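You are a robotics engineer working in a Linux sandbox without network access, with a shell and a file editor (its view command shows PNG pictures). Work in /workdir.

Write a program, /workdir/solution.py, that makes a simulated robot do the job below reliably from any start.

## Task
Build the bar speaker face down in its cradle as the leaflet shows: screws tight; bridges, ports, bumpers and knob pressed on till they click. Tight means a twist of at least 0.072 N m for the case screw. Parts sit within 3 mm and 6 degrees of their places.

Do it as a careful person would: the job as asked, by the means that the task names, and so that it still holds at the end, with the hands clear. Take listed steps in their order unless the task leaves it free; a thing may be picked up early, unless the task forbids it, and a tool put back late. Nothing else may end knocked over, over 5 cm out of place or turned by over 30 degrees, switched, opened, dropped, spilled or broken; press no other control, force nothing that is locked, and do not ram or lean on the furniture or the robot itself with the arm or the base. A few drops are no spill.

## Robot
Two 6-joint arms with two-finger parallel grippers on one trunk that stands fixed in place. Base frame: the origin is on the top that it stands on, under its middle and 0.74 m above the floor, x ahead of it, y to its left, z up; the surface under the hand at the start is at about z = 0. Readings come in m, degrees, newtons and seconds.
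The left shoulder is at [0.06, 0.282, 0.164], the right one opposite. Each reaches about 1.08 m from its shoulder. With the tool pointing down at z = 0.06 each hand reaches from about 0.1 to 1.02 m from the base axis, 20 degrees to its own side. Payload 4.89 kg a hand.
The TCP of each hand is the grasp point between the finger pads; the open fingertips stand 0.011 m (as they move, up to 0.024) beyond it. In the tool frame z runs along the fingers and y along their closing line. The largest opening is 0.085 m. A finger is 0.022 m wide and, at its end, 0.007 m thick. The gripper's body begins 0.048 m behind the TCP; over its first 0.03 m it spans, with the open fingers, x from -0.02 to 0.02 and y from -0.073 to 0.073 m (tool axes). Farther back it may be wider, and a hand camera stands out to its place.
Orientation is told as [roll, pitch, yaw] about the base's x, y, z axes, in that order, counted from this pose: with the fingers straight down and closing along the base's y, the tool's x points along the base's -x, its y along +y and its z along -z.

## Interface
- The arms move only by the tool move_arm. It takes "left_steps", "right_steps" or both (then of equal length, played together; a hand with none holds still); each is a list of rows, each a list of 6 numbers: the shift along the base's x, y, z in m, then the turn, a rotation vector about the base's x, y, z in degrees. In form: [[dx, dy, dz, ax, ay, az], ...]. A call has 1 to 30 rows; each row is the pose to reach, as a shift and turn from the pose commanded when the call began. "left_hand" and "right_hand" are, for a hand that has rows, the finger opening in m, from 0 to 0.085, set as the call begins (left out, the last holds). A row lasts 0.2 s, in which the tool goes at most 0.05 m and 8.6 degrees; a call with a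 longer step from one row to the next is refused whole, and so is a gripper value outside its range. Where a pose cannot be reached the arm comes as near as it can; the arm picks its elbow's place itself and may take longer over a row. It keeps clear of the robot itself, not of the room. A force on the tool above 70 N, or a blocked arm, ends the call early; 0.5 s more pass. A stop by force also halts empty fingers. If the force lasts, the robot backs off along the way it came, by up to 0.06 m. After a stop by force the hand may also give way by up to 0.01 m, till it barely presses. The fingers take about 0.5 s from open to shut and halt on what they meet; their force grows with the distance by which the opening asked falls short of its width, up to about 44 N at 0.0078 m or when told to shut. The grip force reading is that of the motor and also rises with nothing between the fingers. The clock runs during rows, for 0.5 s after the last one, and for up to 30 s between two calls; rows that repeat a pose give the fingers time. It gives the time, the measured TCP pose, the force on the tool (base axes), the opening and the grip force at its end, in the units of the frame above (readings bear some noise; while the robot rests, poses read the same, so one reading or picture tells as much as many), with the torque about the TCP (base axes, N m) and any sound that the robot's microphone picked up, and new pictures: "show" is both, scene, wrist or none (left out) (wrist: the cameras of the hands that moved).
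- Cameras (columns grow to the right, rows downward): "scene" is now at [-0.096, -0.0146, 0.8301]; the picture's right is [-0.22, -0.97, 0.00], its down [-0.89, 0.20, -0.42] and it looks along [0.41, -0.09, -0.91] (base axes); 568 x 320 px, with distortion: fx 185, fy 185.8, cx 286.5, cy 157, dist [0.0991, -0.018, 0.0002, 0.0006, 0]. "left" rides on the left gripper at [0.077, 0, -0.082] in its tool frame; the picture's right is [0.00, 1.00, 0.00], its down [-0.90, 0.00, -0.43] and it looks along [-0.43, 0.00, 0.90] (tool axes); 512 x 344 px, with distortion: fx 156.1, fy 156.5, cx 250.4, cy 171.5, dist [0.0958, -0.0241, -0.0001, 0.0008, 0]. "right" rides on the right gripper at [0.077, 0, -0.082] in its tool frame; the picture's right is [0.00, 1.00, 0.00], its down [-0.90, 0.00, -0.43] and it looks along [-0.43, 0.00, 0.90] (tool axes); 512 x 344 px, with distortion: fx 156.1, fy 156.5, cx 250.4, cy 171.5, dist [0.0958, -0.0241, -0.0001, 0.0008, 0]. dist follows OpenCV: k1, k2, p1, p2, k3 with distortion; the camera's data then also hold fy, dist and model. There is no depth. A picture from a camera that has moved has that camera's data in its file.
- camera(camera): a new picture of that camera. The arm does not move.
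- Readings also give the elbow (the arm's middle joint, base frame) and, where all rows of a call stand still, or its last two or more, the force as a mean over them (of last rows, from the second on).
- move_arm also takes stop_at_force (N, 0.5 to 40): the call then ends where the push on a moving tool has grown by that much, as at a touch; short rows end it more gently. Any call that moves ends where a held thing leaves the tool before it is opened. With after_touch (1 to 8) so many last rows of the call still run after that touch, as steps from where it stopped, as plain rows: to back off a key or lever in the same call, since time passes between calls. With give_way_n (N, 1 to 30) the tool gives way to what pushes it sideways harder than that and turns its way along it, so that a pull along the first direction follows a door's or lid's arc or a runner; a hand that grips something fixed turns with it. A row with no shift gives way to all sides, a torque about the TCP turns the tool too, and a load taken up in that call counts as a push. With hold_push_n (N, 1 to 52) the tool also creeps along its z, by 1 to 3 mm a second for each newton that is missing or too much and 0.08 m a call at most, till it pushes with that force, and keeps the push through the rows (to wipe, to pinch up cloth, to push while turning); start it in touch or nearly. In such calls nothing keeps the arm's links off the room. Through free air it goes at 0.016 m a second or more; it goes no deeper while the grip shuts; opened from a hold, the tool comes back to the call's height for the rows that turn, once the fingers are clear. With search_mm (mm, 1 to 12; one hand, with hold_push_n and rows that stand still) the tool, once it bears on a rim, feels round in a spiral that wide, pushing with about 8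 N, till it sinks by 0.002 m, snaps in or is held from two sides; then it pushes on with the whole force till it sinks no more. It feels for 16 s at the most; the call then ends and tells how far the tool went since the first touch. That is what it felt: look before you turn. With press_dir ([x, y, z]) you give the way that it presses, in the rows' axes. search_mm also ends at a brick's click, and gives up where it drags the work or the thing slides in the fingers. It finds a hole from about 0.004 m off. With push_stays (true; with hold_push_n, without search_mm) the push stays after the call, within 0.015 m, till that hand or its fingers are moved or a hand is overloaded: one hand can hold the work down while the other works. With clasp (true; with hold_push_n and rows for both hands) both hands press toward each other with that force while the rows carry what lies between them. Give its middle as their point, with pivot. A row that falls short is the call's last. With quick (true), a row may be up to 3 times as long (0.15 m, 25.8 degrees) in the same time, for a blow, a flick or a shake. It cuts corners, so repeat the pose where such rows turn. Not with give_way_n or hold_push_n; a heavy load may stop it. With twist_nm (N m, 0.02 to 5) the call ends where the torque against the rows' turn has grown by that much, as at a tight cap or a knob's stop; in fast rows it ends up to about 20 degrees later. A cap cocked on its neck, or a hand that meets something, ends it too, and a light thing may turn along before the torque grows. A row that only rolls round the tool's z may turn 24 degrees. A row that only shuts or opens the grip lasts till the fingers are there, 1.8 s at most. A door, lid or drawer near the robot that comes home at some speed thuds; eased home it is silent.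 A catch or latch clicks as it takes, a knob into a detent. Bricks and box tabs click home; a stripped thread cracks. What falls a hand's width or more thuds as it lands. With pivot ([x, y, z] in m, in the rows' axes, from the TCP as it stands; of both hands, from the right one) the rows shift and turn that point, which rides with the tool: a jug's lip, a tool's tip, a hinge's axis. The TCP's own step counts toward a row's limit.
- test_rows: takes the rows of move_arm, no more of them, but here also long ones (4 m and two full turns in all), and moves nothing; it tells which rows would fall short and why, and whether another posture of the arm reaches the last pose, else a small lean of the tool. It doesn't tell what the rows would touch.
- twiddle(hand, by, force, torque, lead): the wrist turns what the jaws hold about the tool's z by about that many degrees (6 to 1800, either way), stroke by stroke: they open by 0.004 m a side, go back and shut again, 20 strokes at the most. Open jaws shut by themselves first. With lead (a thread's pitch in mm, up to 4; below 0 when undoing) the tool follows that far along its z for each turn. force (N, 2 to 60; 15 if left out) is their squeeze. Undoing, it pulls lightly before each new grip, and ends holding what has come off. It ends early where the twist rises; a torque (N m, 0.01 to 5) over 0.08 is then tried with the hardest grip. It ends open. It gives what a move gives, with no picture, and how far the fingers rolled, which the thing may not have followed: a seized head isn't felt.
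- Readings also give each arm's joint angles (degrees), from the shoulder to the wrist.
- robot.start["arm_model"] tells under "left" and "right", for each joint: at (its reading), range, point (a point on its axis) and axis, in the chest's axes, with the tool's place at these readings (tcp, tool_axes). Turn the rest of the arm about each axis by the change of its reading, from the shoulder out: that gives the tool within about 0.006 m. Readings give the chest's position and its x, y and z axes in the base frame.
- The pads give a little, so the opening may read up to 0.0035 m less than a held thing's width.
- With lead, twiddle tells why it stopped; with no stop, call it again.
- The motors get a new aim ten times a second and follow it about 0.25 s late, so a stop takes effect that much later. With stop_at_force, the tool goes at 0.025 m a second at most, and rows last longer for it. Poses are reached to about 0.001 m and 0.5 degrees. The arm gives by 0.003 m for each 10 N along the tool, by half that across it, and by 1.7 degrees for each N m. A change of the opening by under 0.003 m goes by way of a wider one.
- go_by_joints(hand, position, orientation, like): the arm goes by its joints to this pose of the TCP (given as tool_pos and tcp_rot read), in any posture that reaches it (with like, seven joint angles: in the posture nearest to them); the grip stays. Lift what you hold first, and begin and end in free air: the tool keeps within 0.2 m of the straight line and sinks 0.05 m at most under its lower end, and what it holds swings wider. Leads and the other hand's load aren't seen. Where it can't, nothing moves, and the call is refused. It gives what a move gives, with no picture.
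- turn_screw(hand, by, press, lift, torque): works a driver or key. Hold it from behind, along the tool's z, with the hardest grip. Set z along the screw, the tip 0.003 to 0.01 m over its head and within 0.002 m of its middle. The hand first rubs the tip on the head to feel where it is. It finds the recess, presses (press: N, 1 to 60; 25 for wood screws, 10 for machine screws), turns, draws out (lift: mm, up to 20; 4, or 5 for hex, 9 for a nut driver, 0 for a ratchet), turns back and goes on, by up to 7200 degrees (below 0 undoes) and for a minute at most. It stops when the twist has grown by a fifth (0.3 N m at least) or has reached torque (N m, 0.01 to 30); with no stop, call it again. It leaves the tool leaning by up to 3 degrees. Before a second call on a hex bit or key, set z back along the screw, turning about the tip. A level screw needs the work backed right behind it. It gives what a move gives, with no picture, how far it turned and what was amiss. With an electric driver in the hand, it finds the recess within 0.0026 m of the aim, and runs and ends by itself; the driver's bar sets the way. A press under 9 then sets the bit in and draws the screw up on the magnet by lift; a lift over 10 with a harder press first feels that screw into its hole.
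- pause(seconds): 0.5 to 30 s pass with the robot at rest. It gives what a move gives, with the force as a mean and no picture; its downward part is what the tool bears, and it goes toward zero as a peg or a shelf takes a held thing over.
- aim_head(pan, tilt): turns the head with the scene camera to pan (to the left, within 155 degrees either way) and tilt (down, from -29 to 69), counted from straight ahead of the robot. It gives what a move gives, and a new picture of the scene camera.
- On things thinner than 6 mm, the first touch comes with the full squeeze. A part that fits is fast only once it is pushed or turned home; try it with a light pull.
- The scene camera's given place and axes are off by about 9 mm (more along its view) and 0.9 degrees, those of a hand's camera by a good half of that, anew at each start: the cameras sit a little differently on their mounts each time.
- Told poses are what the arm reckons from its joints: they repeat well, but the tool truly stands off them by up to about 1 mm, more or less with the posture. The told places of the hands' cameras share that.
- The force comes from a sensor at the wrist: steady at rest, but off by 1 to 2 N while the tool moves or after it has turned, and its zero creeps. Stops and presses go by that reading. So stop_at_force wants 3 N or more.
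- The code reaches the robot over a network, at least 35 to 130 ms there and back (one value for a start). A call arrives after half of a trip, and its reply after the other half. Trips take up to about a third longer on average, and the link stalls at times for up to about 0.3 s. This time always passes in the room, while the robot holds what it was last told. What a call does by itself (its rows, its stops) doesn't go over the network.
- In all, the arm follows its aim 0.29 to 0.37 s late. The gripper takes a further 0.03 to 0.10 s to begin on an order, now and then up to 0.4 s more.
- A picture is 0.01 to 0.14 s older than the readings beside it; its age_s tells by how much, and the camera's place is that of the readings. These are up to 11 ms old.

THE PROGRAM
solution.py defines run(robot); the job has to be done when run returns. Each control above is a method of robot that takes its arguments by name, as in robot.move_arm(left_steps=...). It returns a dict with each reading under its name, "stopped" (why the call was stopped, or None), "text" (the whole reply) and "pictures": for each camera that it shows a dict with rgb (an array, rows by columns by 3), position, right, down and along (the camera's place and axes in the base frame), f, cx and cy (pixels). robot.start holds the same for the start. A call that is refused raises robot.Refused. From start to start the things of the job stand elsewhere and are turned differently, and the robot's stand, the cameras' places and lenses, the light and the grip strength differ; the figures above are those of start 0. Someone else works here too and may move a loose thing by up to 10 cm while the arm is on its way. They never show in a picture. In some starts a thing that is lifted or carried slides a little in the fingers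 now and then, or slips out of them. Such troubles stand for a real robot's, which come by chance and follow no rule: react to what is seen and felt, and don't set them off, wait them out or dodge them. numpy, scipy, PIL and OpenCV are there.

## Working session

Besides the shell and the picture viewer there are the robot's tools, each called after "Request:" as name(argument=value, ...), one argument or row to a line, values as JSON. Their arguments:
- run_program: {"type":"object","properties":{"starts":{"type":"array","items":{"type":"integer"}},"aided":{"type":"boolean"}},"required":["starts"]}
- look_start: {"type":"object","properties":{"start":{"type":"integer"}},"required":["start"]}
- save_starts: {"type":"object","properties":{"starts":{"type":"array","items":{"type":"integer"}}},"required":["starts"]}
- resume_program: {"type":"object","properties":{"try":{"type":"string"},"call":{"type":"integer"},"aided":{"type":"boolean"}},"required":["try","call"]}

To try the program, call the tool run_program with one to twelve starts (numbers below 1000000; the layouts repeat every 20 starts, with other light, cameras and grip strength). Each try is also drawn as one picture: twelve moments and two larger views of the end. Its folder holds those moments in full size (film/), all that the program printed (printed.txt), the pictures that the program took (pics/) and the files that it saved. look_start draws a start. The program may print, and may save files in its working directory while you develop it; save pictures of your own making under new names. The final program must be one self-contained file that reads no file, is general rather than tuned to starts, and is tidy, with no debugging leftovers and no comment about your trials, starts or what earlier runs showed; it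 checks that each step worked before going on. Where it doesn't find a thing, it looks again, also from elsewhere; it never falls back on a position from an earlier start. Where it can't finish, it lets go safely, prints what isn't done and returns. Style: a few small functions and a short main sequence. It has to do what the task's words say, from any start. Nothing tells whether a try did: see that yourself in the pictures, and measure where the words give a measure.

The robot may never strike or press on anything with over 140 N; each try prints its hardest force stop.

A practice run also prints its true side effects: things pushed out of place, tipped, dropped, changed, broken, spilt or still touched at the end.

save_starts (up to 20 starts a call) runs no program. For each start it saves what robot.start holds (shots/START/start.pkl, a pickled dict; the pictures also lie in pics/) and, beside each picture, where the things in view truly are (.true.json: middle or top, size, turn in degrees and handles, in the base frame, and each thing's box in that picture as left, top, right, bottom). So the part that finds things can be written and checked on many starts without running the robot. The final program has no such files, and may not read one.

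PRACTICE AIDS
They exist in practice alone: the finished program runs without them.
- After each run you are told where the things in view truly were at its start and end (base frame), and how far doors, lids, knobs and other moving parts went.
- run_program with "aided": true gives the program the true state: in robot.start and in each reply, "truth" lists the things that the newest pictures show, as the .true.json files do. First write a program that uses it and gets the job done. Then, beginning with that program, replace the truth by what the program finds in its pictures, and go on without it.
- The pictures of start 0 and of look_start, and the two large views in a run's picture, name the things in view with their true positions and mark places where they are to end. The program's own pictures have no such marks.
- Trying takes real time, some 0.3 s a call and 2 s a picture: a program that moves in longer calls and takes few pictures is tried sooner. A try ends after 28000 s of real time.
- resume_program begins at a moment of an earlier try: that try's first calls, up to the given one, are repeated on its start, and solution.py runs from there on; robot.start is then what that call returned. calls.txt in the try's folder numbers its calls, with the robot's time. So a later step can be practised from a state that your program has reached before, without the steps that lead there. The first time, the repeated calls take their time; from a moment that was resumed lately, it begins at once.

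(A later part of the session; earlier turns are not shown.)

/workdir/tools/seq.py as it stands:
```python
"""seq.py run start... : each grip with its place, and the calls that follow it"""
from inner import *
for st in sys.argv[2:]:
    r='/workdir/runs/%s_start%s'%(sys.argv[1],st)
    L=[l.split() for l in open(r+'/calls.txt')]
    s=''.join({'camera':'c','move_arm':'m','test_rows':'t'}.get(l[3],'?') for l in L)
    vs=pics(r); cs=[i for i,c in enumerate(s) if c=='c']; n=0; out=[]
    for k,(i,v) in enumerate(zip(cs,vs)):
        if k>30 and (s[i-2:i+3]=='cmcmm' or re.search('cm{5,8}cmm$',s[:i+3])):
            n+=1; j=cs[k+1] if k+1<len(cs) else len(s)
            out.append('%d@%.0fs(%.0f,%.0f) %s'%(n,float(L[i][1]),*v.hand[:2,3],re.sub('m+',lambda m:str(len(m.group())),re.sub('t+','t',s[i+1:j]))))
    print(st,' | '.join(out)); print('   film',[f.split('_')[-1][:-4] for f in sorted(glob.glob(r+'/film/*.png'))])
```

View /workdir/runs/048_start258/film.png

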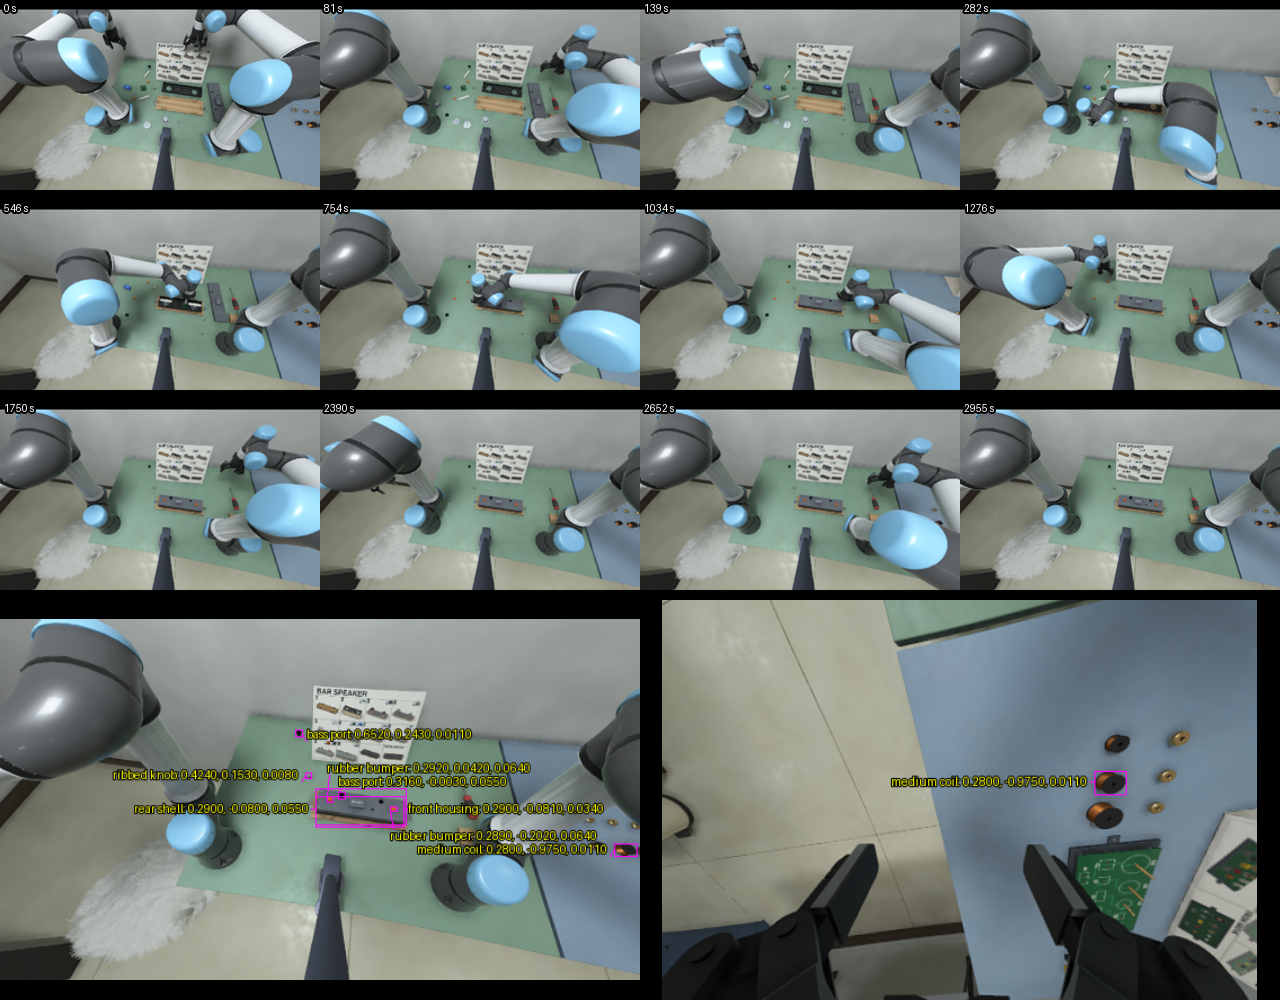

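```bash
cd /workdir; cat src/70_handling.py src/80_build.py src/90_main.py
```

```text
# ---------------------------------------------------------------- picking up and setting down

RELEASE = 4.0                   # how much wider than a part the fingers open to let it go
LEAST_SPARE = 5.0               # and to come for it where there is little room
LEAST_BITE = 4.5                # how far inside the pads the middle of a screw's head has to be
FULL_LEAN = 60                  # of a hand that grips a toppled part to right it

# How the hand comes, in the part's frame, and its load once it has shut: fingers that come askew turn the part.
Hold = namedtuple("Hold", "cost arm opening reach load final")


def hand_on(grip, lean):
    """The hand's pose in the part's frame; a leaning hand grips with the lower corners of its pads."""
    corner = np.sign(lean)
    return frame(grip.x, grip.y, grip.tip, yaw=grip.yaw) @ frame(2 * corner, pitch=lean) @ frame(-11 * corner, 0, fingertip(grip.width))


def crowding(worker, arm, pose, load, obstacles):
    """A cost for coming close to other things, to the robot itself, to the ends of the arm's range and to a miss."""
    room, gap = worker.room_over(arm, pose, load), load.width if load else 85
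    if room < LEAST_ROOM:
        return np.inf
    clearance = distance(hand_solids(gap), apply(inverse(pose), obstacles)).min(initial=99)
    grounded = apply(pose, hand_points(round(gap)))[:, 2].min() < -0.2
    strain = abs(arm.twist(pose)) / 90 + np.linalg.norm(arm.span(pose)) / 150
    misses = sum(apart(pose, miss) < 20 and pose[:3, 1] @ miss[:3, 1] > 0.9 for miss in worker.misses)
    return 2 * max(0, 5 - clearance) + 50 * (clearance < 1 or grounded) + max(0, 25 - room) ** 2 / 40 + strain + 25 * misses


def toppled_grips(kind, lie):
    """Grips on a part that lies so, each with a lean and the tilt to which it rights the part."""
    pose = kind.resting((0, 0, 0), 0, lie)
    across, z = np.ptp(apply(pose, kind.points)[:, 1]), apply(pose, kind.waist)[2]
    tip, height = max(0.6, z - 12), 23 if kind in HALVES else kind.points[:, 2].max()
    middle = apply(pose, (0, 0, height / 2))[0]
    if across > 85:
        return [(Grip(middle, 0, 2 * z - 0.75 * height, yaw, height), 0, lie.tilt / 2) for yaw in (90, -90)]
    righting = Grip((z - tip) / np.tan(np.radians(FULL_LEAN)) - 4.5, 0, tip, 0, across)
    lifting = [Grip(x, 0, tip, yaw, across, 45 + abs(x)) for yaw in (0, 180) for x in (0, -6, 6)]
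    lifting += [Grip(middle, 0, tip, yaw, height, 45) for yaw in (90, 270) if abs(lie.tilt - 90) < 20]
    return [(righting, FULL_LEAN, max(0, lie.tilt - kind.roll)), *itertools.product(lifting, kind.leans, [lie.tilt])]


def hands_on(thing):
    """Each grip and lean, with the hand's pose in the part's frame and how the part can be set down."""
    kind = thing.kind
    if is_toppled(thing.pose):
        lie = max(kind.toppled, key=lambda lie: kind.resting((0, 0, 0), 0, lie)[2, :3] @ thing.pose[2, :3])
        for grip, lean, rest in toppled_grips(kind, lie):
            yield grip, lean, inverse(kind.resting((0, 0, 0), 0, lie)) @ hand_on(grip, lean), Lie(rest, lie.spin)
    else:
        for grip, lean in itertools.product(kind.grips, kind.leans):
            x, _, z = apply(inverse(hand_on(grip, lean)), kind.waist)
            if kind is not SCREW or min(11 - abs(x), z + fingertip(grip.width)) > LEAST_BITE:
                yield grip, lean, hand_on(grip, lean), UPRIGHT


def holds_for(worker, thing, targets):
    """The ways to grip a part, wherever it lies; from a final one it can be set on one of the targets."""
    kind, toppled = thing.kind, is_toppled(thing.pose)
    turns = [0] if toppled and tilt(thing.pose) < 150 and kind is not MESH else range(0, 360, kind.period or 15)
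    skews = [0, 15, -15, 30, -30] if kind is BRIDGE and not toppled else [0]
    if kind is MESH and thing.middle[2] > 4.5:      # only flat on the mat can it be felt which way up it is
        targets = []
    for arm, (grip, lean, hand, rest) in itertools.product(worker.arms, hands_on(thing)):
        load = Load(kind, inverse(hand), grip.width, thing.pose, rest)
        final = (grip.final and not rest.tilt and (lean == 0 or kind is SCREW)
                 and any(worker.room_over(arm, target @ hand, load) > ROOM for target in targets))
        for turn, skew, spare in itertools.product(turns, skews, (kind.spare, LEAST_SPARE)):
            opening = (grip.width + 22 * abs(np.sin(np.radians(skew)))) / np.cos(np.radians(skew)) + spare
            if opening < 90:
                cost = grip.cost + (abs(lean) + abs(skew)) / 5 + 20 * (skew != 0 or not final)
                cost += 2 * (arm is not worker.arm) + 1.5 * (kind.spare - spare)
                reach = frame(yaw=turn) @ frame(grip.x, yaw=skew) @ frame(-grip.x) @ hand
                yield Hold(cost, arm, min(85, opening), reach, load, final and skew == 0)


def best_first(worker, thing, holds):
    """The holds for which there is room, by their own cost and that of their crowding."""
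    obstacles, weighed = worker.bench.obstacles(thing.pose), []
    foreign = obstacles[gap_to([thing], obstacles) > 0.5]
    for hold in sorted(holds, key=lambda h: h.cost):
        while weighed and weighed[0].cost < hold.cost:
            yield weighed.pop(0)
        pose, coming = thing.pose @ hold.reach, replace(hold.load, pose=inverse(hold.reach), width=hold.opening)
        hidden = covered(worker.bench.built, thing.middle[None], (over(thing, hold.reach) @ CAMERA)[:3, 3])[0]
        jaws = [Solid(0, 0, -fingertip(hold.load.width), 0, 22, hold.opening)]
        caught = np.any(distance(jaws, apply(inverse(pose), foreign)) < 0)
        cost = hold.cost + 30 * hidden + 50 * caught + crowding(worker, hold.arm, pose, coming, obstacles)
        if cost < np.inf:
            weighed = sorted(weighed + [hold._replace(cost=cost)], key=lambda h: h.cost)
    yield from weighed


def over(thing, hand):
    """Where the hand starts to go down on a part."""
    return thing.pose @ raised(hand, HOVER) if 3 < tilt(thing.pose) < 55 else above(thing.pose @ hand, HOVER)


def approach(worker, thing, targets):
    """Brings a hand over the part; gives the hold that it is set for."""
    for hold in best_first(worker, thing, holds_for(worker, thing, targets)):
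        pose, load = thing.pose @ hold.reach, hold.load
        onward = (route for target in targets for route in worker.routes(hold.arm, pose, target @ inverse(load.pose), load))
        if thing.kind not in HALVES or load.rest.tilt or any(onward):
            worker.use(hold.arm)
            then = [over(thing, hold.reach), pose, at_height(above(pose, HOVER), TRAVEL)]
            if any(worker.travel(at_height(pose @ frame(z=back), TRAVEL), load.width + 50, then) for back in (70, 0)):
                log("hold", thing.kind.name, thing.pose[:2, 3].round(), hold.arm.side, "cost %.1f" % hold.cost, angles(pose)[1:].round(), hold.final)
                return hold
    worker.bench.loose.sort(key=lambda t: t is thing)
    raise Trouble(f"the {thing.kind.name} is out of reach")


def look_again(worker, thing, support):
    """Notes the exact place of a part; if it has gone, looks around for it."""
    view = worker.arm.look()
    worker.bench.bare |= chart([view], [MAT])[0] > 0
    found = fit_level(thing.kind, thing.pose, [view], others=worker.bench.built)
    log("seen", thing.kind.name, found.values, "sup %.2f" % found.support)
    if found.support < support or apart(found.pose, thing.pose) > 7:
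        lose_track(worker, thing)
    thing.pose = found.pose


def lose_track(worker, thing):
    worker.bench.loose.remove(thing)
    worker.look_around(thing.kind, thing.middle)
    raise Trouble(f"the {thing.kind.name} is not where it was")


def is_holding(arm, width):
    return max(0.75 * width - 1, width - 4.5) < arm.gap < width + 1.5 and arm.read("grasp_force") > 3


def check_way_up(arm, mesh):
    """A mesh disc looks much the same from both sides, but upside down its middle stands higher."""
    start = frame(*mesh.pose[:2, 3], LOW, yaw=angles(arm.pose)[2])
    arm.move(start)
    height = arm.feel(apply(mesh.pose, MESH_FLOOR))
    arm.move(start)
    log("mesh floor", height)
    if height > 2.2:
        mesh.pose = mesh.pose @ frame(z=6, roll=180)
        raise Trouble("the mesh disc lies upside down")


def pick_up(worker, thing, targets):
    """Grips a part; tells whether it can go to one of the targets in this hold."""
    _, arm, opening, reach, load, final = approach(worker, thing, targets)
    look_again(worker, thing, 0.3)
    if final and thing.kind is MESH:
        check_way_up(arm, thing)
    arm.move(over(thing, reach), load.width + 50, rest=1)
    look_again(worker, thing, 0.4)
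    arm.grip(opening)
    is_down = arm.feel_down(thing.pose @ reach, 5) < 2.5
    if is_down:
        arm.grip(load.width - thing.kind.squeeze)
    log("gripped" if is_down else "MET SOMETHING", arm.gap, arm.read("grasp_force"))
    if not is_down or not is_holding(arm, load.width):
        arm.grip(opening)
        log("MISSED")
        worker.misses.append(arm.pose)
        lose_track(worker, thing)
    x, _, z = (inverse(arm.pose) @ thing.pose @ reach)[:3, 3]
    worker.load = replace(load, pose=frame(x, 0, z) @ load.pose)
    worker.bench.loose.remove(thing)
    worker.bench.bare |= gap_to([thing], BENCH + (0, 0, 1)) < 16
    return final


def carry(worker, targets):
    """Brings the load over the handiest of the targets; gives that one, or None if there is no way."""
    hand, obstacles = inverse(worker.load.pose), worker.bench.obstacles(targets[0])
    released = replace(worker.load, width=worker.load.width + RELEASE)
    costs = [crowding(worker, worker.arm, target @ hand, released, obstacles) for target in targets]
    for cost, target in sorted(zip(costs, targets), key=lambda pair: pair[0]):
        pose = target @ hand
        if cost < np.inf and worker.travel(raised(pose, HOVER), then=[pose, pose @ frame(z=HOVER)]):
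            return target
    return None


def let_go(worker):
    arm, load = worker.arm, worker.load
    pose = arm.pose @ load.pose
    arm.grip(load.width + RELEASE)
    worker.load = None
    arm.move(arm.pose @ frame(z=HOVER), step=20)
    return pose


def free_targets(worker):
    """For one free place after the other, the poses there that suit the load; a long part goes back where it lay."""
    arm, load, bench = worker.arm, worker.load, worker.bench
    if load.kind in HALVES:
        home = bench.homes[load.kind]
        yield [load.kind.resting(home[:3, 3], angles(home)[2] + yaw, load.rest) for yaw in (90, -90)]
        return
    lift = max(0, -apply(load.kind.resting((0, 0, 0), 0, load.rest) @ inverse(load.pose), hand_points(round(load.width)))[:, 2].min())
    for place in bench.free_places(np.r_[arm.around(400, -30), 0]):
        if np.linalg.norm(place[:2] - arm.axis) > NEAREST + 40 and place[0] < bench.built[0].pose[0, 3] + 140:
            yaws = range(0, 360, 30)
            if load.rest.tilt:
                hand, obstacles = hand_on(Grip(0, 0, 1, 0, 0), FULL_LEAN), bench.obstacles(frame(*place))
                yaws = [yaw for yaw in yaws if crowding(worker, arm, frame(*place, yaw=yaw) @ hand, None, obstacles) < 8]
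            if yaws:
                yield [load.kind.resting(place + (0, 0, lift), yaw, load.rest) for yaw in yaws]


def set_aside(worker):
    """Sets the load on a free place where it is easy to grip."""
    arm, load = worker.arm, worker.load
    for targets in free_targets(worker):
        target = carry(worker, targets)
        if target is not None:
            arm.feel_down(raised(target @ inverse(load.pose), -4), 10)
            pose = frame(*(let_go(worker) - target)[:2, 3]) @ target
            log("set aside", target[:2, 3], load.rest)
            if is_toppled(load.origin):
                worker.look_around(load.kind, apply(pose, load.kind.waist))
            else:
                worker.bench.loose.insert(0, Thing(load.kind, pose))
            return
    raise Trouble(f"there is no free place for the {load.kind.name}")


def clear_around(worker, thing):
    """Takes a close neighbour away from a part on which a grip has failed."""
    points = apply(thing.pose, thing.kind.points)
    close = [t for t in worker.bench.loose if t is not thing and t.sure and t.kind not in HALVES and gap_to([t], points).min() < 20]
    if close and any(gap_to([thing], miss[:3, 3]) < 30 for miss in worker.misses):
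        pick_up(worker, close[len(worker.misses) % len(close)], [])
        set_aside(worker)


def recover(worker):
    """Frees the hand after a trouble, and looks for a part that has slipped out of it."""
    arm, load = worker.arm, worker.load
    if load and not is_holding(arm, load.width):
        log("LOST", load.kind.name, load.origin[:2, 3], arm.pose[:3, 3], arm.gap)
        arm.grip(load.width)
        worker.load = None
        here, back = arm.pose[:3, 3], (load.origin - arm.pose)[:3, 3]
        worker.look_around(load.kind, here + 60 * unit(back), here + 0.8 * back)
    elif load:
        set_aside(worker)


# ---------------------------------------------------------------- building

# Where a part sits on its host, the point of it that the fingertips press on, whether it clicks,
# and how far above its place it is let go because the fingers have no room to follow.
Seat = namedtuple("Seat", "kind host place z top clicks early", defaults=[False, 0])

STEPS = [
    Seat(HOUSING, CRADLE, (0, 0), 12, (-30, 0, 2.5)),
    *(Seat(MESH, HOUSING, place, 2.5, MESH_FLOOR, early=10) for place in DRIVER_PLACES),
    *(Seat(DRIVER, HOUSING, place, 8.5, (0, 0, 24)) for place in DRIVER_PLACES),
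    *(Seat(BRIDGE, HOUSING, place, 33, (0, 0, 8), True) for place in DRIVER_PLACES),
    Seat(BOARD, HOUSING, (38, 0), 9, (-13, 6, 19.5)),
    Seat(CELL, HOUSING, (-30, 0), 2.5, (0, 0, 19)),
    Seat(SHELL, HOUSING, (0, 0), 23.4, (-5, 0, 38)),
    *(Seat(SCREW, SHELL, place, 11.5, (0, 0, 20), early=4) for place in SCREW_PLACES),
    *(Seat(BUMPER, SHELL, place, 22.3, (0, 0, 12), True) for place in BUMPER_PLACES),
    *(Seat(PORT, SHELL, place, 8.3, (0, 0, 22), True) for place in PORT_PLACES),
    Seat(KNOB, SHELL, KNOB_PLACE, 24.3, (0, 0, 15), True),
]

REGRIPS = 6
SEATED = 2.0            # how far above its place a part may feel
HEAD_WIDTH, HEAD_HEIGHT = 9.0, 4.0
OFF_HEAD = 16.0         # the opening that clears a screw's head
TURNING_GRIP = 31.0     # N; with this the fingers slip on a tight screw before its thread suffers
BEARING_PUSH = 50.0     # N; and so they do with this push on its head
TIGHT, TOO_TIGHT = 0.072, 0.18      # N m
PECKS = [(0.6 * np.sqrt(k + 0.8), 137.5 * k) for k in range(1, 21)]     # where to try for a screw's hole


def bring(worker, seat, host):
    """Fetches a part and holds it over its seat; gives the pose that it is to have there."""
    step = 45 if seat.kind in (SCREW, BUMPER, PORT, KNOB) else seat.kind.period or 180
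    targets = [host.pose @ frame(*seat.place, seat.z, yaw=yaw) for yaw in range(0, 360, step)]
    target = None
    for _ in range(REGRIPS):
        thing = worker.find(seat.kind)
        clear_around(worker, thing)
        if pick_up(worker, thing, targets):
            target = carry(worker, targets)
            break
        set_aside(worker)
    if target is None:
        raise Trouble(f"the {seat.kind.name} cannot be brought to its seat")
    log("at seat", worker.arm.gap, angles(worker.arm.pose)[2].round())
    if host.kind is SHELL:
        view = worker.arm.look()
        others = [Thing(seat.kind, view.hand @ worker.load.pose)] + [t for t in worker.bench.built if t is not host]
        found = fit(SHELL, lambda v: host.pose @ frame(v[0], v[1], yaw=v[2]), [1.5, 1.5, 0.4], [view], (4, 2.5, 1.5), others)
        log("host", found.values, float(found.support))
        if found.support > 0.6:
            return found.pose @ inverse(host.pose) @ target
    return target


def lower(worker, seat, target):
    """Feels the load into its seat."""
    arm, clicks = worker.arm, worker.arm.clicks
    goal = raised(target @ inverse(worker.load.pose), seat.early)

    def is_in():
        return arm.clicks > clicks or arm.pose[2, 3] < goal[2, 3] + SEATED or not is_holding(arm, worker.load.width)

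    arm.feel_down(raised(goal, 0 if seat.early else -5), *{HOUSING: [43], SHELL: [43], SCREW: [14, 1.0]}.get(seat.kind, [22]))
    log("touch", (arm.pose - goal)[:3, 3], arm.clicks - clicks)
    if seat.kind is SCREW:
        for radius, bearing in PECKS:       # dragged over the shell it would tip in the fingers
            if not is_in():
                spot = frame(*apply(frame(yaw=bearing), (radius, 0, 0))) @ goal
                arm.follow([raised(arm.pose, 2.5), at_height(spot, arm.pose[2, 3] + 2.5)])
                arm.feel_down(spot, 20, 1.0)
                log("peck", radius, bearing, (arm.pose - goal)[:3, 3])
    else:
        for options in ({}, {"search_mm": 4}):
            if not is_in():
                arm.press(12, **options)
                log("press", options, (arm.pose - goal)[:3, 3], arm.clicks - clicks)
    if not is_in():
        raise Trouble(f"the {seat.kind.name} did not go in")


def press_home(arm, seat, target, clicks):
    """Presses on a part that was let go till it is down or has clicked; tells how far above its place it is."""
    height = arm.feel(apply(target, seat.top))
    level = arm.pose[2, 3] - height
    for force in (15, 30, 48):
        if height > -3 and (arm.clicks == clicks if seat.clicks else height > SEATED and force < 20):
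            arm.press(force)
            height = arm.pose[2, 3] - level
            log("pressed", force, height)
    log("top", height, arm.clicks - clicks)
    arm.move(raised(arm.pose, 20))
    return height


def take_back(worker, arm, load, hand):
    """Grips again a part that was let go at this pose of the hand."""
    worker.use(arm)
    if worker.travel(raised(hand, HOVER), load.width + RELEASE + 2):
        arm.feel_down(hand, 15)
        arm.grip(load.width - load.kind.squeeze)
        worker.load = load


def has_fallen_in(worker, seat, host):
    """Whether a part that has slipped lies well in a seat out of which the fingers could not take it."""
    target = host.pose @ frame(*seat.place, seat.z)
    for thing in worker.bench.loose:
        if seat.early and thing.kind is seat.kind and apart(thing.pose, target) < 3 and tilt(thing.pose) < 15:
            stand_over(worker, target)
            if abs(press_home(worker.arm, seat, target, worker.arm.clicks)) < SEATED:
                worker.bench.loose.remove(thing)
                worker.bench.built.append(Thing(seat.kind, target))
                return True
    return False


def install(worker, seat):
    host = next(t for t in worker.bench.built if t.kind is seat.host)
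    if has_fallen_in(worker, seat, host):
        return
    target = bring(worker, seat, host)
    arm, load, clicks = worker.arm, worker.load, worker.arm.clicks
    lower(worker, seat, target)
    hand = arm.pose
    let_go(worker)
    if seat.kind is SCREW:
        stand_over(worker, target)
    height = press_home(worker.arm, seat, target, clicks)
    if not -3 < height < SEATED + 0.5 or seat.clicks and arm.clicks == clicks:
        take_back(worker, arm, load, hand)
        raise Trouble(f"the {seat.kind.name} does not sit in its place")
    worker.bench.built.append(Thing(seat.kind, target))


def stand_over(worker, screw):
    """Brings an upright hand over a screw, wound back as far as there is room; gives the yaws of its stroke."""
    spot = frame(*screw[:3, 3] + (0, 0, 35))
    arms = sorted(worker.arms, key=lambda arm: arm is not worker.arm)
    for (first, last), arm in itertools.product([(152, -152), (152, -40), (40, -152), (96, -96), (60, -60)], arms):
        yaws = arm.heading(spot) + np.linspace(first, last, int((first - last) / 23.5) + 2)
        arc = [turned(spot, yaw) for yaw in yaws]
        if all(worker.room_over(arm, pose) > ROOM for pose in arc):
            worker.use(arm)
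            if worker.travel(raised(arc[0], 30), then=arc):
                return yaws
    raise Trouble("there is no room to turn the screw")


def stroke(arm, arc, gap, **options):
    """Grips a screw's head, turns it along the arc, lets go and goes back; tells whether its twist ended the turn."""
    stopped = arm.play(arc[:1] * 3 + arc, gap, **options)["stopped"]
    arm.grip(OFF_HEAD)
    reached = np.argmin([abs(arm.twist(pose) - arm.twist(arm.pose)) for pose in arc])
    arm.follow(arm.way(arm.pose, arc[reached]) + arc[:reached][::-1])
    return bool(stopped) and "torque" in stopped


def run_down(arm, arc):
    """Turns a screw with the fingertips until its head meets the shell."""
    arm.move(arc[0], 0, rest=5)
    gap = HEAD_WIDTH * max(0, 1 - TURNING_GRIP / max(1, arm.read("grasp_force")))
    log("run down", arm.side, len(arc), float(arm.read("grasp_force")))
    for turns in np.arange(0, 8.5, (arm.twist(arc[0]) - arm.twist(arc[-1])) / 360):
        stroke(arm, arc, gap)
        if turns > 4.5:
            arm.grip(0)
            if stroke(arm, [turned(arc[0], -1.5 * k) for k in range(9)], 0, twist_nm=0.6 * TIGHT):
                log("down after", turns)
                return


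def bear_and_turn(arm, head):
    """Pushes on a screw's head with the shut fingers and turns till they slip; tells the twist that is left."""
    arm.move(raised(head, 1))
    arm.press(BEARING_PUSH)
    arc = [turned(arm.pose, -6 * k) for k in range(20)]
    stopped = arm.play(arc, hold_push_n=BEARING_PUSH, press_dir=DOWN, twist_nm=TOO_TIGHT)["stopped"]
    twist = arm.read("moment")[2]
    arm.move(raised(arm.pose, 25))
    log("bear", twist, arm.read("moment")[2], stopped and stopped[:60])
    return TOO_TIGHT if stopped and "torque" in stopped else twist - arm.read("moment")[2]


def tighten(worker, seat):
    """Tightens the screw that was set in last."""
    screw = worker.bench.built[-1].pose
    yaws = stand_over(worker, screw)
    arm = worker.arm
    arm.grip(OFF_HEAD)
    arm.feel_down(raised(arm.pose, -34), 12, 1.2)
    hole = np.r_[screw[:2, 3], arm.pose[2, 3] - fingertip(OFF_HEAD)]
    run_down(arm, [frame(*hole + (0, 0, fingertip(HEAD_WIDTH) + 0.4), yaw=yaw) for yaw in yaws])
    height = arm.feel(hole + (0, 0, HEAD_HEIGHT))
    log("head", height)
    if abs(height) < 1.5:
        head, twists = arm.pose, []
        for _ in range(8):
            twists.append(bear_and_turn(arm, head))
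            if len(twists) > 1 and min(twists[-2:]) > TIGHT:
                log("twist", np.round(twists, 2))
                print(f"A screw is down and withstands {twists[-1]:.2f} N m.")
                return
    raise Trouble(f"the {seat.kind.name} is not tight")


# ---------------------------------------------------------------- the job

def insist(worker, step, seat, attempts=7):
    """Does a step, starting it afresh after each trouble."""
    for left in reversed(range(attempts)):
        try:
            log("=====", step.__name__, seat.kind.name)
            if left < attempts - 1:
                recover(worker)
            return step(worker, seat)
        except Trouble as trouble:
            log("TROUBLE", trouble)
            if not left or worker.arm.knocks > 1:
                raise


def withdraw(worker):
    """Sets down what the hand still holds and parks the arm."""
    try:
        if worker.arm:
            recover(worker)
        worker.use(None)
    except Trouble as trouble:
        print(f"The hand is not clear: {trouble}")


def run(robot):
    worker, steps = Worker(robot), list(STEPS)
    try:
        worker.get_ready()
        while steps:
            insist(worker, install, steps[0])
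            if steps[0].kind is SCREW:
                insist(worker, tighten, steps[0], 2)
            steps.pop(0)
        print("The speaker is built.")
    except (Trouble, robot.Refused) as trouble:
        print(f"Stopped because {trouble}. Not done: {', '.join(seat.kind.name for seat in steps)}.")
    withdraw(worker)
```

```bash
cd /workdir; cat src/35_find.py src/37_strays.py; cat tools/d.py; cd tools; python seq.py 048 258
```

```text
# ---------------------------------------------------------------- finding things

CELL_SIZE = 4.0
BENCH = np.stack(np.meshgrid(np.arange(-80, 900, CELL_SIZE), np.arange(-900, 900, CELL_SIZE), [0.0], indexing="ij"), -1)[:, :, 0]

Sighting = namedtuple("Sighting", "score kind pose")


def cell_of(pose):
    return tuple(np.clip((pose[:2, 3] - BENCH[0, 0, :2]) // CELL_SIZE, 0, np.array(BENCH.shape[:2]) - 1).astype(int))


def spot_bonus(kind, pose, views):
    """For how clearly the spots show that tell this kind, or this end of it, from another."""
    contrasts = []
    for view in views if kind.spots else ():
        spot, plain = (points[exposed(kind, pose, points, view)] for points in kind.spots)
        if len(spot) > 5 and len(plain) > 5:
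            spot, plain = (sample(view.rgb, view.project(apply(pose, points))).mean(0) for points in (spot, plain))
            if GREEN in kind.colours:
                contrasts.append(2 * (spot[1] / spot.sum() - plain[1] / plain.sum()))
            else:
                contrasts.append(np.linalg.norm(3 * (spot - plain) - 2 * np.mean(spot - plain)) / np.linalg.norm(spot + plain))
    return np.clip(0.4 * np.mean(contrasts) / kind.faint - 0.4, -0.3, 0.3) if contrasts else 0.0


def best_sighting(guesses, views, reaches=(5, 3, 1.5)):
    """Of the guessed kinds and poses, the one that fits best."""
    best = Sighting(0.0, None, None)
    for kind, pose in guesses:
        found = fit_level(kind, pose, views, reaches)
        score = found.support + spot_bonus(kind, found.pose, views)
        if found.support > 0.3 and score > best.score:
            best = Sighting(score, kind, found.pose)
    return best


def area_and_middle(pixels):
    moments = cv2.moments(cv2.convexHull(np.float32(pixels)))
    return moments["m00"], np.array([moments["m10"], moments["m01"]]) / max(moments["m00"], 1e-6)


def blobs(view):
    """The pixels of each patch that stands free on the mat."""
    wood = cv2.dilate(cv2.erode(np.uint8(view.colours == WOOD), np.ones((13, 13))), np.ones((17, 17))) > 0
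    mask = cv2.morphologyEx(np.uint8((view.colours != MAT) & ~wood), cv2.MORPH_CLOSE, np.ones((3, 3)))
    count, labels, sizes, _ = cv2.connectedComponentsWithStats(cv2.morphologyEx(mask, cv2.MORPH_OPEN, np.ones((3, 3))))
    for label in range(1, count):
        if 25 < sizes[label, cv2.CC_STAT_AREA] < 9000:
            blob = labels == label
            around = view.colours[(cv2.dilate(np.uint8(blob), np.ones((5, 5))) > 0) & ~blob]
            if np.mean(around == MAT) > 0.6:
                yield np.argwhere(blob)[:, ::-1]


def guesses_for(blob, view):
    """The kinds and poses that would give a patch of this colour and size."""
    area, middle = area_and_middle(blob)
    _, size, yaw = cv2.minAreaRect(np.float32(view.on_level(blob, 4)[:, :2]))
    yaw += 90 * (size[1] > size[0])
    place = view.on_level(middle, 8)[0]
    for kind in SMALL_PARTS:
        if np.isin(view.colours[blob[:, 1], blob[:, 0]], kind.colours).mean() > (0.15 if kind is BOARD else 0.35):
            for turn in range(0, 360, 30) if kind.period == 360 else [0]:
                pose = frame(*place[:2], yaw=yaw + turn)
                expected, expected_middle = area_and_middle(view.project(apply(pose, skeleton(kind.body[:3]))))
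                if (0.3 if kind is BOARD else 0.5) < area / expected < 1.7:
                    yield kind, frame(*place - view.on_level(expected_middle, 8)[0]) @ pose


def distinct(sightings, sure_score):
    """The best of the sightings at each place."""
    things = []
    for score, kind, pose in sorted(sightings, key=lambda s: -s.score):
        if all(apart(t.pose, pose) > 16 and gap_to([t], apply(pose, (0, 0, 1))) > 3 for t in things):
            things.append(Thing(kind, pose, score > sure_score))
    return things


def find_small_parts(views, others):
    sightings = []
    for view in views:
        for blob in blobs(view):
            score, kind, pose = best_sighting(guesses_for(blob, view), [view])
            if score > 0.35 and gap_to(others, apply(pose, (0, 0, 1))) > 3:
                sightings.append(best_sighting([(kind, pose)], nearest_views(views, pose, 3), (3, 1.5)))
    return distinct([s for s in sightings if s.score > 0.4], 0.7)


def screw_evidence(place, view, others):
    """How much less green than the mat around it the head of a screw at this place looks."""
    head = np.r_[place, 19]
    around = dots([ring(*head, 22)])
    around = around[unit(around - head)[:, :2] @ unit(view.eye[:2] - place) < 0.8]
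    around = around[view.sees(around) & ~covered(others, around, view.eye, behind=True)]
    if len(around) < 14 or np.linalg.norm(head - view.eye) > 420 or covered(others, head[None], view.eye, behind=True)[0]:
        return None
    green = view.tones[0]
    return np.percentile(view.under(green, around), 10) - view.under(green, dots([ring(*head, 3)])).min()


def find_screws(views, others):
    """The standing screws, the clearest first."""
    sightings = []
    for view in views:
        green = cv2.GaussianBlur(view.tones[0], (0, 0), 1)
        dip = cv2.morphologyEx(green, cv2.MORPH_CLOSE, np.ones((15, 15))) - green
        on_mat = cv2.blur(np.float32(view.colours == MAT), (21, 21)) > 0.5
        for pixel in np.argwhere((dip > 0.025) & (green == cv2.erode(green, np.ones((5, 5)))) & on_mat & view.clear):
            place = view.on_level(pixel[::-1], 19)[0, :2]
            near = [t for t in others if gap_to([t], np.r_[place, 10]) < 80]
            if (screw_evidence(place, view, near) or 0) > 0.02:
                evidence = [e for e in (screw_evidence(place, v, near) for v in views) if e is not None]
                if np.median(evidence) > 0.015:
                    sightings.append(Sighting(np.sum(evidence) / (len(evidence) + 1), SCREW, frame(*place)))
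    return distinct(sightings, 0.025)


def chart(views, colours, z=0.0):
    """For each cell of the bench, how many views show one of these colours there, and how many show the cell."""
    seen = np.array([view.under(view.colours, BENCH + (0, 0, z)) for view in views])
    return np.isin(seen, colours).sum(0), (seen != HIDDEN).sum(0)


def find_rectangles(share, length, width, count=3):
    """Where a rectangle best covers the high cells of a chart, with low cells around it."""
    reach = int(length / 2 / CELL_SIZE) + 8
    offsets = np.moveaxis(np.mgrid[-reach:reach + 1, -reach:reach + 1, :1], 0, -1)[:, :, 0] * CELL_SIZE
    yaws, scores = range(-90, 90, 4), []
    for yaw in yaws:
        outside = distance([Solid(0, 0, -99, 99, length, width)], apply(frame(yaw=-yaw), offsets))
        inner, rim = outside < 0, abs(outside - 6) < 6
        scores.append(cv2.filter2D(np.float32(share), -1, inner / inner.sum() - 0.7 * rim / rim.sum(),
                                   borderType=cv2.BORDER_CONSTANT))
    best, turn = np.max(scores, 0), np.argmax(scores, 0)
    for _ in range(count):
        cell = np.unravel_index(np.argmax(best), best.shape)
        yield frame(*BENCH[cell], yaw=yaws[turn[cell]])
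        best[np.linalg.norm(BENCH - BENCH[cell], axis=-1) < 100] = -9


def find_cradle(views):
    wood, seen = chart(views, [WOOD], 11)
    return next(find_rectangles((2 * wood - seen) / np.maximum(seen, 1), 379, 124))


def half_sightings(kind, views, free, z, tilts):
    """How well the front housing or the rear shell fits the long grey patches at this height."""
    grey, seen = chart(views, [DARK, GREY], z + 14)
    votes, on_side = 2 * grey - seen, 90 in tilts
    for place in find_rectangles(np.where(free, votes / np.maximum(seen, 1), -1), 340, 45 if on_side else 90):
        near, ends = nearest_views(views, place), [place, turned(place, 180)]
        if not tilts:
            yield best_sighting([(kind, pose) for pose in ends], near, (9, 6, 3, 1.5))
        elif votes[cell_of(place)] > on_side:
            for pose, roll, shift in itertools.product(ends, tilts, range(-70, 71, 35) if on_side else [0]):
                start = pose @ frame(shift, 0, z + 12, roll) @ frame(z=-12)
                found = fit(kind, lambda v: start @ frame(*v), [12, 12, 12, 12, 6, 6], near, (16, 12, 9, 6, 3, 1.5))
                bonus = spot_bonus(kind, found.pose, near) - 0.1
                yield Sighting(found.support + (max(0.05, bonus) if on_side else bonus), kind, found.pose)


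def find_halves(views, kinds, free):
    """Flat on the mat, propped on something or standing on one side."""
    for kind in kinds:
        best = Sighting(0.0, None, None)
        for z, tilts in [(0, ()), *((z, (0, -25, 25)) for z in (15, 35, 55)), (40, (90, -90))]:
            if best.score < (0.8 if 90 in tilts else 0.95):
                best = max([best, *half_sightings(kind, views, free, z, tilts)], key=lambda s: s.score)
        log("half", kind.name, float(best.score), *([] if best.kind is None else [best.pose[:3, 3], angles(best.pose)]))
        if best.score > 0.8:
            yield Thing(kind, best.pose)


def find_leaflet(views, on_mat):
    """By its foot, a grey strip in every view."""
    grey, seen = chart(views, [GREY])
    feet = find_rectangles(np.where(on_mat, (2 * grey - seen) / np.maximum(seen, 1), 0), 420, 193, 1)
    poses = [turned(pose, 180 * (pose[0, 1] < 0)) @ frame(y=shift) for pose in feet for shift in (-30, -15, 0, 15)]
    best = best_sighting([(LEAFLET, pose) for pose in poses], views, (9, 6, 3, 1.5))
    return Thing(LEAFLET, best.pose) if best.kind else None


def nearest_views(views, pose, count=5):
    views = [view for view in views if view.sees(pose[:3, 3])]
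    return sorted(views, key=lambda view: np.linalg.norm(view.eye - pose[:3, 3]))[:count]


# ---------------------------------------------------------------- finding a part that has gone astray

def marks_on_shell(kind, pose, view):
    """The pixels that stand out from the even top of the rear shell: a screw by its glints, larger parts by their hue."""
    _, warm, light = view.tones
    top = view.filled_by([grown(s, -3)._replace(bottom=s.top - 1, top=s.top) for s in SHELL.body], pose) & view.clear
    if kind is SCREW:
        usual = cv2.medianBlur(np.uint8(np.clip(150 * light, 1, 255)), 31) / 150
        own = view.filled_by([grown(s, 2.5) for s in SHELL_FITTINGS + [HUMP]], pose)
        return top & ~own & (abs(np.log(light / usual + 1e-3)) > 0.12)
    top &= view.colours == GREY
    return binary_opening(top & (warm > np.median(warm[top]) + 0.013), np.ones((4, 4))) if top.any() else top


def votes_for(kind, view, known):
    """For each pixel 1 on a new patch that may be of this kind, 0 on a known thing of its colour, else -2."""
    alike, light = view.colours == kind.colours[0], view.tones[2]
    new, is_grey = alike.copy(), kind.colours[0] == GREY
    for thing in known:
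        filled = view.filled_by([grown(s, 2) for s in (CRADLE_TABS if thing.kind is CRADLE else thing.kind.body)], thing.pose)
        filled &= view.clear
        if is_grey and thing.kind in HALVES and filled.any() and (thing.kind, kind) != (SHELL, SCREW):
            filled &= light < 1.2 * np.percentile(light[filled], 85)
        if is_grey or kind.colours[0] in thing.kind.colours:
            new &= ~filled
        if is_grey and thing.kind is SHELL:
            new |= marks_on_shell(kind, thing.pose, view)
    _, labels, sizes, _ = cv2.connectedComponentsWithStats(np.uint8(binary_opening(new, np.ones((2, 2)))))
    lengths = np.hypot(sizes[:, cv2.CC_STAT_WIDTH], sizes[:, cv2.CC_STAT_HEIGHT]) * view.eye[2] / view.focus[0]
    return np.select([~(alike | new), labels == 0, lengths[labels] < 2 * kind.size + 50], [-2, 0, 1], -2)


def odd_places(kind, views, known, cells, count):
    """Points over these cells of the bench where the views agree on something new that has the colour of this kind."""
    if len(views) < 2:
        return
    points = np.concatenate([BENCH[cells] + (0, 0, z) for z in range(3, 94, 3)])
    votes = np.array([view.under(votes_for(kind, view, known), points) for view in views])
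    points, votes = points[np.sum(votes > 0, 0) > 1], votes[:, np.sum(votes > 0, 0) > 1]
    weight = np.sum(votes * [view.sees(points) & ~covered(known, points, view.eye) for view in views], 0)
    gaps = gap_to(known, points)
    left = (weight > 0) & (gaps > 1) & (np.minimum(gaps, points[:, 2]) < np.ptp(kind.points, axis=0).max() + 4)
    for _ in range(count):
        points, weight = points[left], weight[left]
        if not len(points):
            return
        groups = cKDTree(points).query_ball_point(points[::len(points) // 500 + 1], 0.6 * kind.size)
        group = max(groups, key=lambda group: weight[group].sum())
        place = np.average(points[group], 0, weight[group])
        yield place
        left = np.linalg.norm((points - place)[:, :2], axis=1) > max(16, 0.7 * kind.size)


def overlap(kind, pose, view, votes):
    """How well a part at this pose matches the new patch of its colour, from 0 to 1."""
    inside, around = (view.filled_by([grown(s, by) for s in kind.body], pose) & view.clear for by in (0, 9))
    return 2 * np.sum(votes[inside] > 0) / (inside.sum() - 0.7 * np.sum(votes[inside] == 0) + np.sum(votes[around] > 0) + 1)


def edge_evidence(view, votes, points, tangents):
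    """For each tangent and each point, how clearly the view shows an edge that runs so through it."""
    pixels, *moved = (view.project(points + shift) @ (1, 1j) for shift in np.eye(4, 3, -1) / 10)
    along = np.tensordot(np.complex64(tangents), np.complex64(moved - pixels), 1) ** 2
    grain = view.under(view.grain * (1 + cv2.dilate(np.uint8(votes > 0), np.ones((7, 7)))), points)
    return -(grain * along.conj()).real / (abs(along) + 1e-4)


def propped_poses(place, kind, views, votes, near, play=12):
    """Of all attitudes and of small shifts from this place, those that lay a part best on the edges in the views."""
    middle = kind.points.mean(0)
    edges = wireframe(kind.body)[::len(kind.points) // 100 + 1] - (*middle, 0, 0, 0)
    radius = np.linalg.norm(edges[:, :3], axis=1).max()
    step = max(0.9, radius / 17)
    reach = int(radius / step) + 1
    grid = place + step * np.moveaxis(np.indices([2 * (reach + play) + 1] * 3) - reach - play, 0, -1)
    tangents = np.array([turn[:3, 2] for turn in tippings(20, 90)])
    evidence = sum(edge_evidence(*pair, grid, tangents) for pair in zip(views, votes))
    evidence[:, np.minimum(gap_to(near, grid), grid[..., 2]) < -step] = -len(views)
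    windows, found = sliding_window_view(evidence, [2 * play + 1] * 3, (1, 2, 3)), []
    steepest = max(lie.tilt for lie in kind.toppled) + 20
    for tipping, spin in itertools.product(tippings(12, steepest), range(0, kind.period or 1, 12)):
        turn = tipping @ frame(yaw=UPRIGHT.spin + spin)
        cells = np.round(apply(turn, edges[:, :3]) / step).astype(int) + reach
        scores = windows[(abs(apply(turn, edges[:, 3:]) @ tangents.T).argmax(1), *cells.T)].sum(0)
        shift = step * (np.array(np.unravel_index(scores.argmax(), scores.shape)) - play)
        found.append(Sighting(scores.max(), kind, frame(*place + shift) @ turn @ frame(*-middle)))
    for _ in range(10):
        pose = max(found, key=lambda s: s.score).pose
        yield pose
        found = [s for s in found if s.pose[:3, 2] @ pose[:3, 2] < 0.94 or apart(s.pose, pose) > 7]


def edge_match(kind, pose, views, near):
    """How well the views show the edges of a part at this pose, from 0 for chance to 1."""
    matches = []
    for view in views:
        points, outward = seen_edges(kind, pose, view, near)
        _, normal = view.across(apply(pose, points), outward @ pose[:3, :3].T)
        matches += list((view.under(view.grain, apply(pose, points)) * (normal @ (1, -1j)) ** 2).real)
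    return sum(matches) / (len(matches) + 15)


def holes_bonus(pose, views):
    """For how clearly the holes of a mesh disc show. Which way up it lies is left to be felt."""
    circles = apply(pose, [ring(0, 0, 3, size)[:, :3] for size in range(24, 41, 4)])
    ripple = [np.median(abs(np.diff(np.log(sample(view.rgb, view.project(circles)).mean(-1) + 20), axis=0))) for view in views]
    return np.clip(6 * np.median(ripple) - 0.3, -0.3, 0.2) - (tilt(pose) > 90)


def sighting(kind, pose, views, votes, near):
    """Scores a pose by colour, by edges, by what tells top from bottom, and by whether a part can rest so."""
    score = np.mean([overlap(kind, pose, *pair) for pair in zip(views, votes)]) * 0.6 + edge_match(kind, pose, views, near) * 1.4
    score += holes_bonus(pose, views) if kind is MESH else spot_bonus(kind, pose, views) * (0.5 + (tilt(pose) > 150))
    points = apply(pose, kind.points)
    gaps = np.minimum(gap_to([t for t in near if t.kind is not LEAFLET], points), points[:, 2])
    return Sighting(score - 2 * np.mean(gaps < -2) - (gaps.min() > 5) - kind.proof, kind, pose)


def floors_under(place, near):
    """The heights of the mat and of the level tops of things around this place."""
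    tops = [(t, s, t.pose[2, 3] + s.top) for t in near if tilt(t.pose) < 1 for s in t.kind.body]
    return {0, *(round(z, 1) for t, s, z in tops
                 if 0 < place[2] - z < 30 and distance([s], apply(inverse(t.pose), (*place[:2], z))) < 5)}


def sightings_at(place, kind, views, known):
    """How well a part fits here in each way that it may lie, on something level or propped; above 0 it is there."""
    near = [t for t in known if gap_to([t], place) < kind.size + 30]
    votes = [votes_for(kind, view, known) for view in views]
    middle, floors = kind.points.mean(0), floors_under(place, near)
    guesses = [(place, yaw, lie) for lie in (UPRIGHT, *kind.toppled)
               for yaw in range(0, 360 if lie.tilt % 180 else kind.period or 1, 30)]
    for pose in propped_poses(place, kind, views, votes, near):
        found = fit(kind, lambda v: pose @ frame(*middle + v[:3], *v[3:]) @ frame(*-middle), [3, 3, 3, 6, 6, 6], views, (5, 3, 2), near)
        yield Sighting(sighting(kind, found.pose, views, votes, near).score - (0.3 if kind is SCREW else 0.1), kind, found.pose)
        if not is_toppled(found.pose):
            guesses.append((apply(found.pose, middle), angles(found.pose)[2] - UPRIGHT.spin, UPRIGHT))
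    for floor, (spot, yaw, lie) in itertools.product(floors, guesses):
        pose = kind.resting((0, 0, floor), yaw, lie)
        shift = frame(*(spot - apply(pose, middle))[:2])
        found = fit(kind, lambda v: shift @ frame(v[0], v[1], yaw=v[2]) @ pose, [6, 6, 20], views, (8, 5, 3, 2), near)
        yield sighting(kind, found.pose, views, votes, near)
"""offline helpers: load the library from src and saved views"""
import sys, glob, pickle, os, re, time
import numpy as np, cv2
np.set_printoptions(precision=2, suppress=True, linewidth=200)
def lib(pattern='[1-9]*'):
    for f in sorted(glob.glob('/workdir/src/%s.py' % pattern)):
        exec(compile(open(f).read(), f, 'exec'), globals())
log = lambda *a: None
lib()
def load(f, mount=None):
    d = pickle.load(open(f, 'rb')); p = dict(d['picture']); p['rgb'] = cv2.imdecode(p.pop('png'), 1)
    m = d['mount'] if mount is None else mount
    v = View(p, m if abs(m[0, 3]) > 30 else CAMERA @ m, d['hand'], d['gap'])
    v.side, v.truth, v.tag, v.name, v.file = d['side'], d['truth'], d['tag'], os.path.basename(f)[:-4], f
    return v
def views(run, tag='', side=None):
    vs = [load(f) for f in sorted(glob.glob('/workdir/runs/%s/v*.pkl' % run))]
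    return [v for v in vs if re.search(tag, v.tag) and side in (None, v.side)]
def mont(ims, cols, out, names=None, scale=1, gam=1):
    ims = [np.clip(i, 0, 255).astype(np.uint8) for i in ims]
    ims = [np.dstack([i]*3) if i.ndim == 2 else i for i in ims]
    if scale != 1: ims = [cv2.resize(i, None, fx=scale, fy=scale, interpolation=cv2.INTER_CUBIC if scale > 1 else cv2.INTER_AREA) for i in ims]
    H = max(i.shape[0] for i in ims); W = max(i.shape[1] for i in ims)
    ims = [np.pad((255*(i/255.)**gam).astype(np.uint8), ((0, H-i.shape[0]), (0, W-i.shape[1]), (0, 0))) for i in ims]
    if names is not None:
        for i, n in zip(ims, names): cv2.putText(i, str(n), (3, 12), 0, 0.4, (255, 255, 0), 1)
    while len(ims) % cols: ims.append(np.zeros_like(ims[0]))
    cv2.imwrite('/workdir/v/' + out + '.png', np.vstack([np.hstack(ims[i:i+cols]) for i in range(0, len(ims), cols)])[..., ::-1])
S8 = [0, 1, 2, 3, 4, 5, 6, 7, 9, 12, 14, 19]
def draw(v, items, scale=2, crop=None, others=(), gam=0.8):
    """items: (shape, pose)"""
    im = cv2.resize((255*(np.clip(v.rgb, 0, 255)/255)**gam).astype(np.uint8), None, fx=scale, fy=scale, interpolation=cv2.INTER_CUBIC)
    for shape, pose in items:
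        p, o = seen_edges(shape, pose, v, others)
        for u in (v.project(apply(pose, p)) + 0.5) * scale - 0.5:
            cv2.circle(im, tuple((u*16).round().astype(int)), 12, (255, 0, 0), -1, cv2.LINE_AA, 4)
    if crop is not None:
        c, r = crop; u = ((v.project(np.array(c, float))) * scale).round().astype(int); r = int(r * scale)
        u = np.clip(u, 0, [im.shape[1], im.shape[0]])
        im = np.pad(im, ((r, r), (r, r), (0, 0)))[u[1]:u[1]+2*r, u[0]:u[0]+2*r]
    return np.ascontiguousarray(im[::-1, ::-1])
S10 = [0, 1, 22, 3, 4, 5, 6, 7, 8, 9]
def cviews(s, tag='', side=None):
    cal = pickle.load(open('/workdir/dev/cal10.pkl', 'rb'))
    return [load(v.file, cal[s, v.side][0]) for v in views('010_start%d' % s, tag, side)]
def oldview(name, run='004_start0'):
    p = pickle.load(open('/workdir/runs/%s/%s.pkl' % (run, name), 'rb'))
    cal = pickle.load(open('/workdir/dev/cal10.pkl', 'rb'))
    v = View(p, cal[0, p['cam']][0], np.eye(4), 85)
    ref = views('010_start0', 'first', p['cam'])[0]
    v.hand = v.told @ inverse(ref.told) @ ref.hand; v.name = name
    return v
def truths(s): return pickle.load(open('/workdir/runs/010_start%d/things.pk' % s, 'rb'))

def mock(run):
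    """a Worker with the bench of that run's first survey"""
    class R: start = {}
    w = Worker(R); vs = views(run); n = int(re.search(r'\[(\d+) \d+s\] =====', open('/workdir/runs/%s/log.txt' % run).read()).group(1))
    vs = [v for v in vs if int(v.name[1:]) <= n]
    mounts = {v.side: inverse(v.hand) @ v.pose for v in vs}
    for v in vs: v.pose = v.hand @ mounts[v.side]
    c = fit_level(CRADLE, find_cradle(vs[:1]), vs[:10], (12, 8, 5, 3, 1.5)).pose
    w.bench.built = [Thing(CRADLE, turned(c, 180 * (c[0, 1] < 0)))]
    vs = [v for v in vs if v.eye[2] > 240]
    w.bench.find_bounds(vs); w.bench.take_in(vs); w.arm = w.arms[1]; w.views = vs
    return w
258 1@162s(435,-81) 4t10t2 | 2@221s(92,151) 4t10t2 | 3@286s(110,237) 4t10t2 | 4@318s(151,15) 4t10t3t1 | 5@359s(225,416) 4t5t2 | 6@385s(423,63) 4t5t5t2 | 7@432s(423,62) 4t10t2 | 8@463s(314,225) 4t11t1 | 9@494s(566,254) 4t10t1 | 10@527s(411,267) 4t11t2 | 11@562s(389,391) 4t10t3t1 | 12@605s(364,-376) 4t10t1 | 13@640s(192,-276) 4t1 | 14@807s(147,-88) 4t1 | 15@952s(194,-567) 4t1 | 16@1138s(88,-253) 4t1 | 17@1278s(476,224) 4t1 | 18@1307s(292,303) 4t1 | 19@1341s(174,270) 4t5t2 | 20@1368s(399,231) 4t1
   film ['0s', '81s', '139s', '282s', '546s', '754s', '1034s', '1276s', '1750s', '2390s', '2652s', '2955s']
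```

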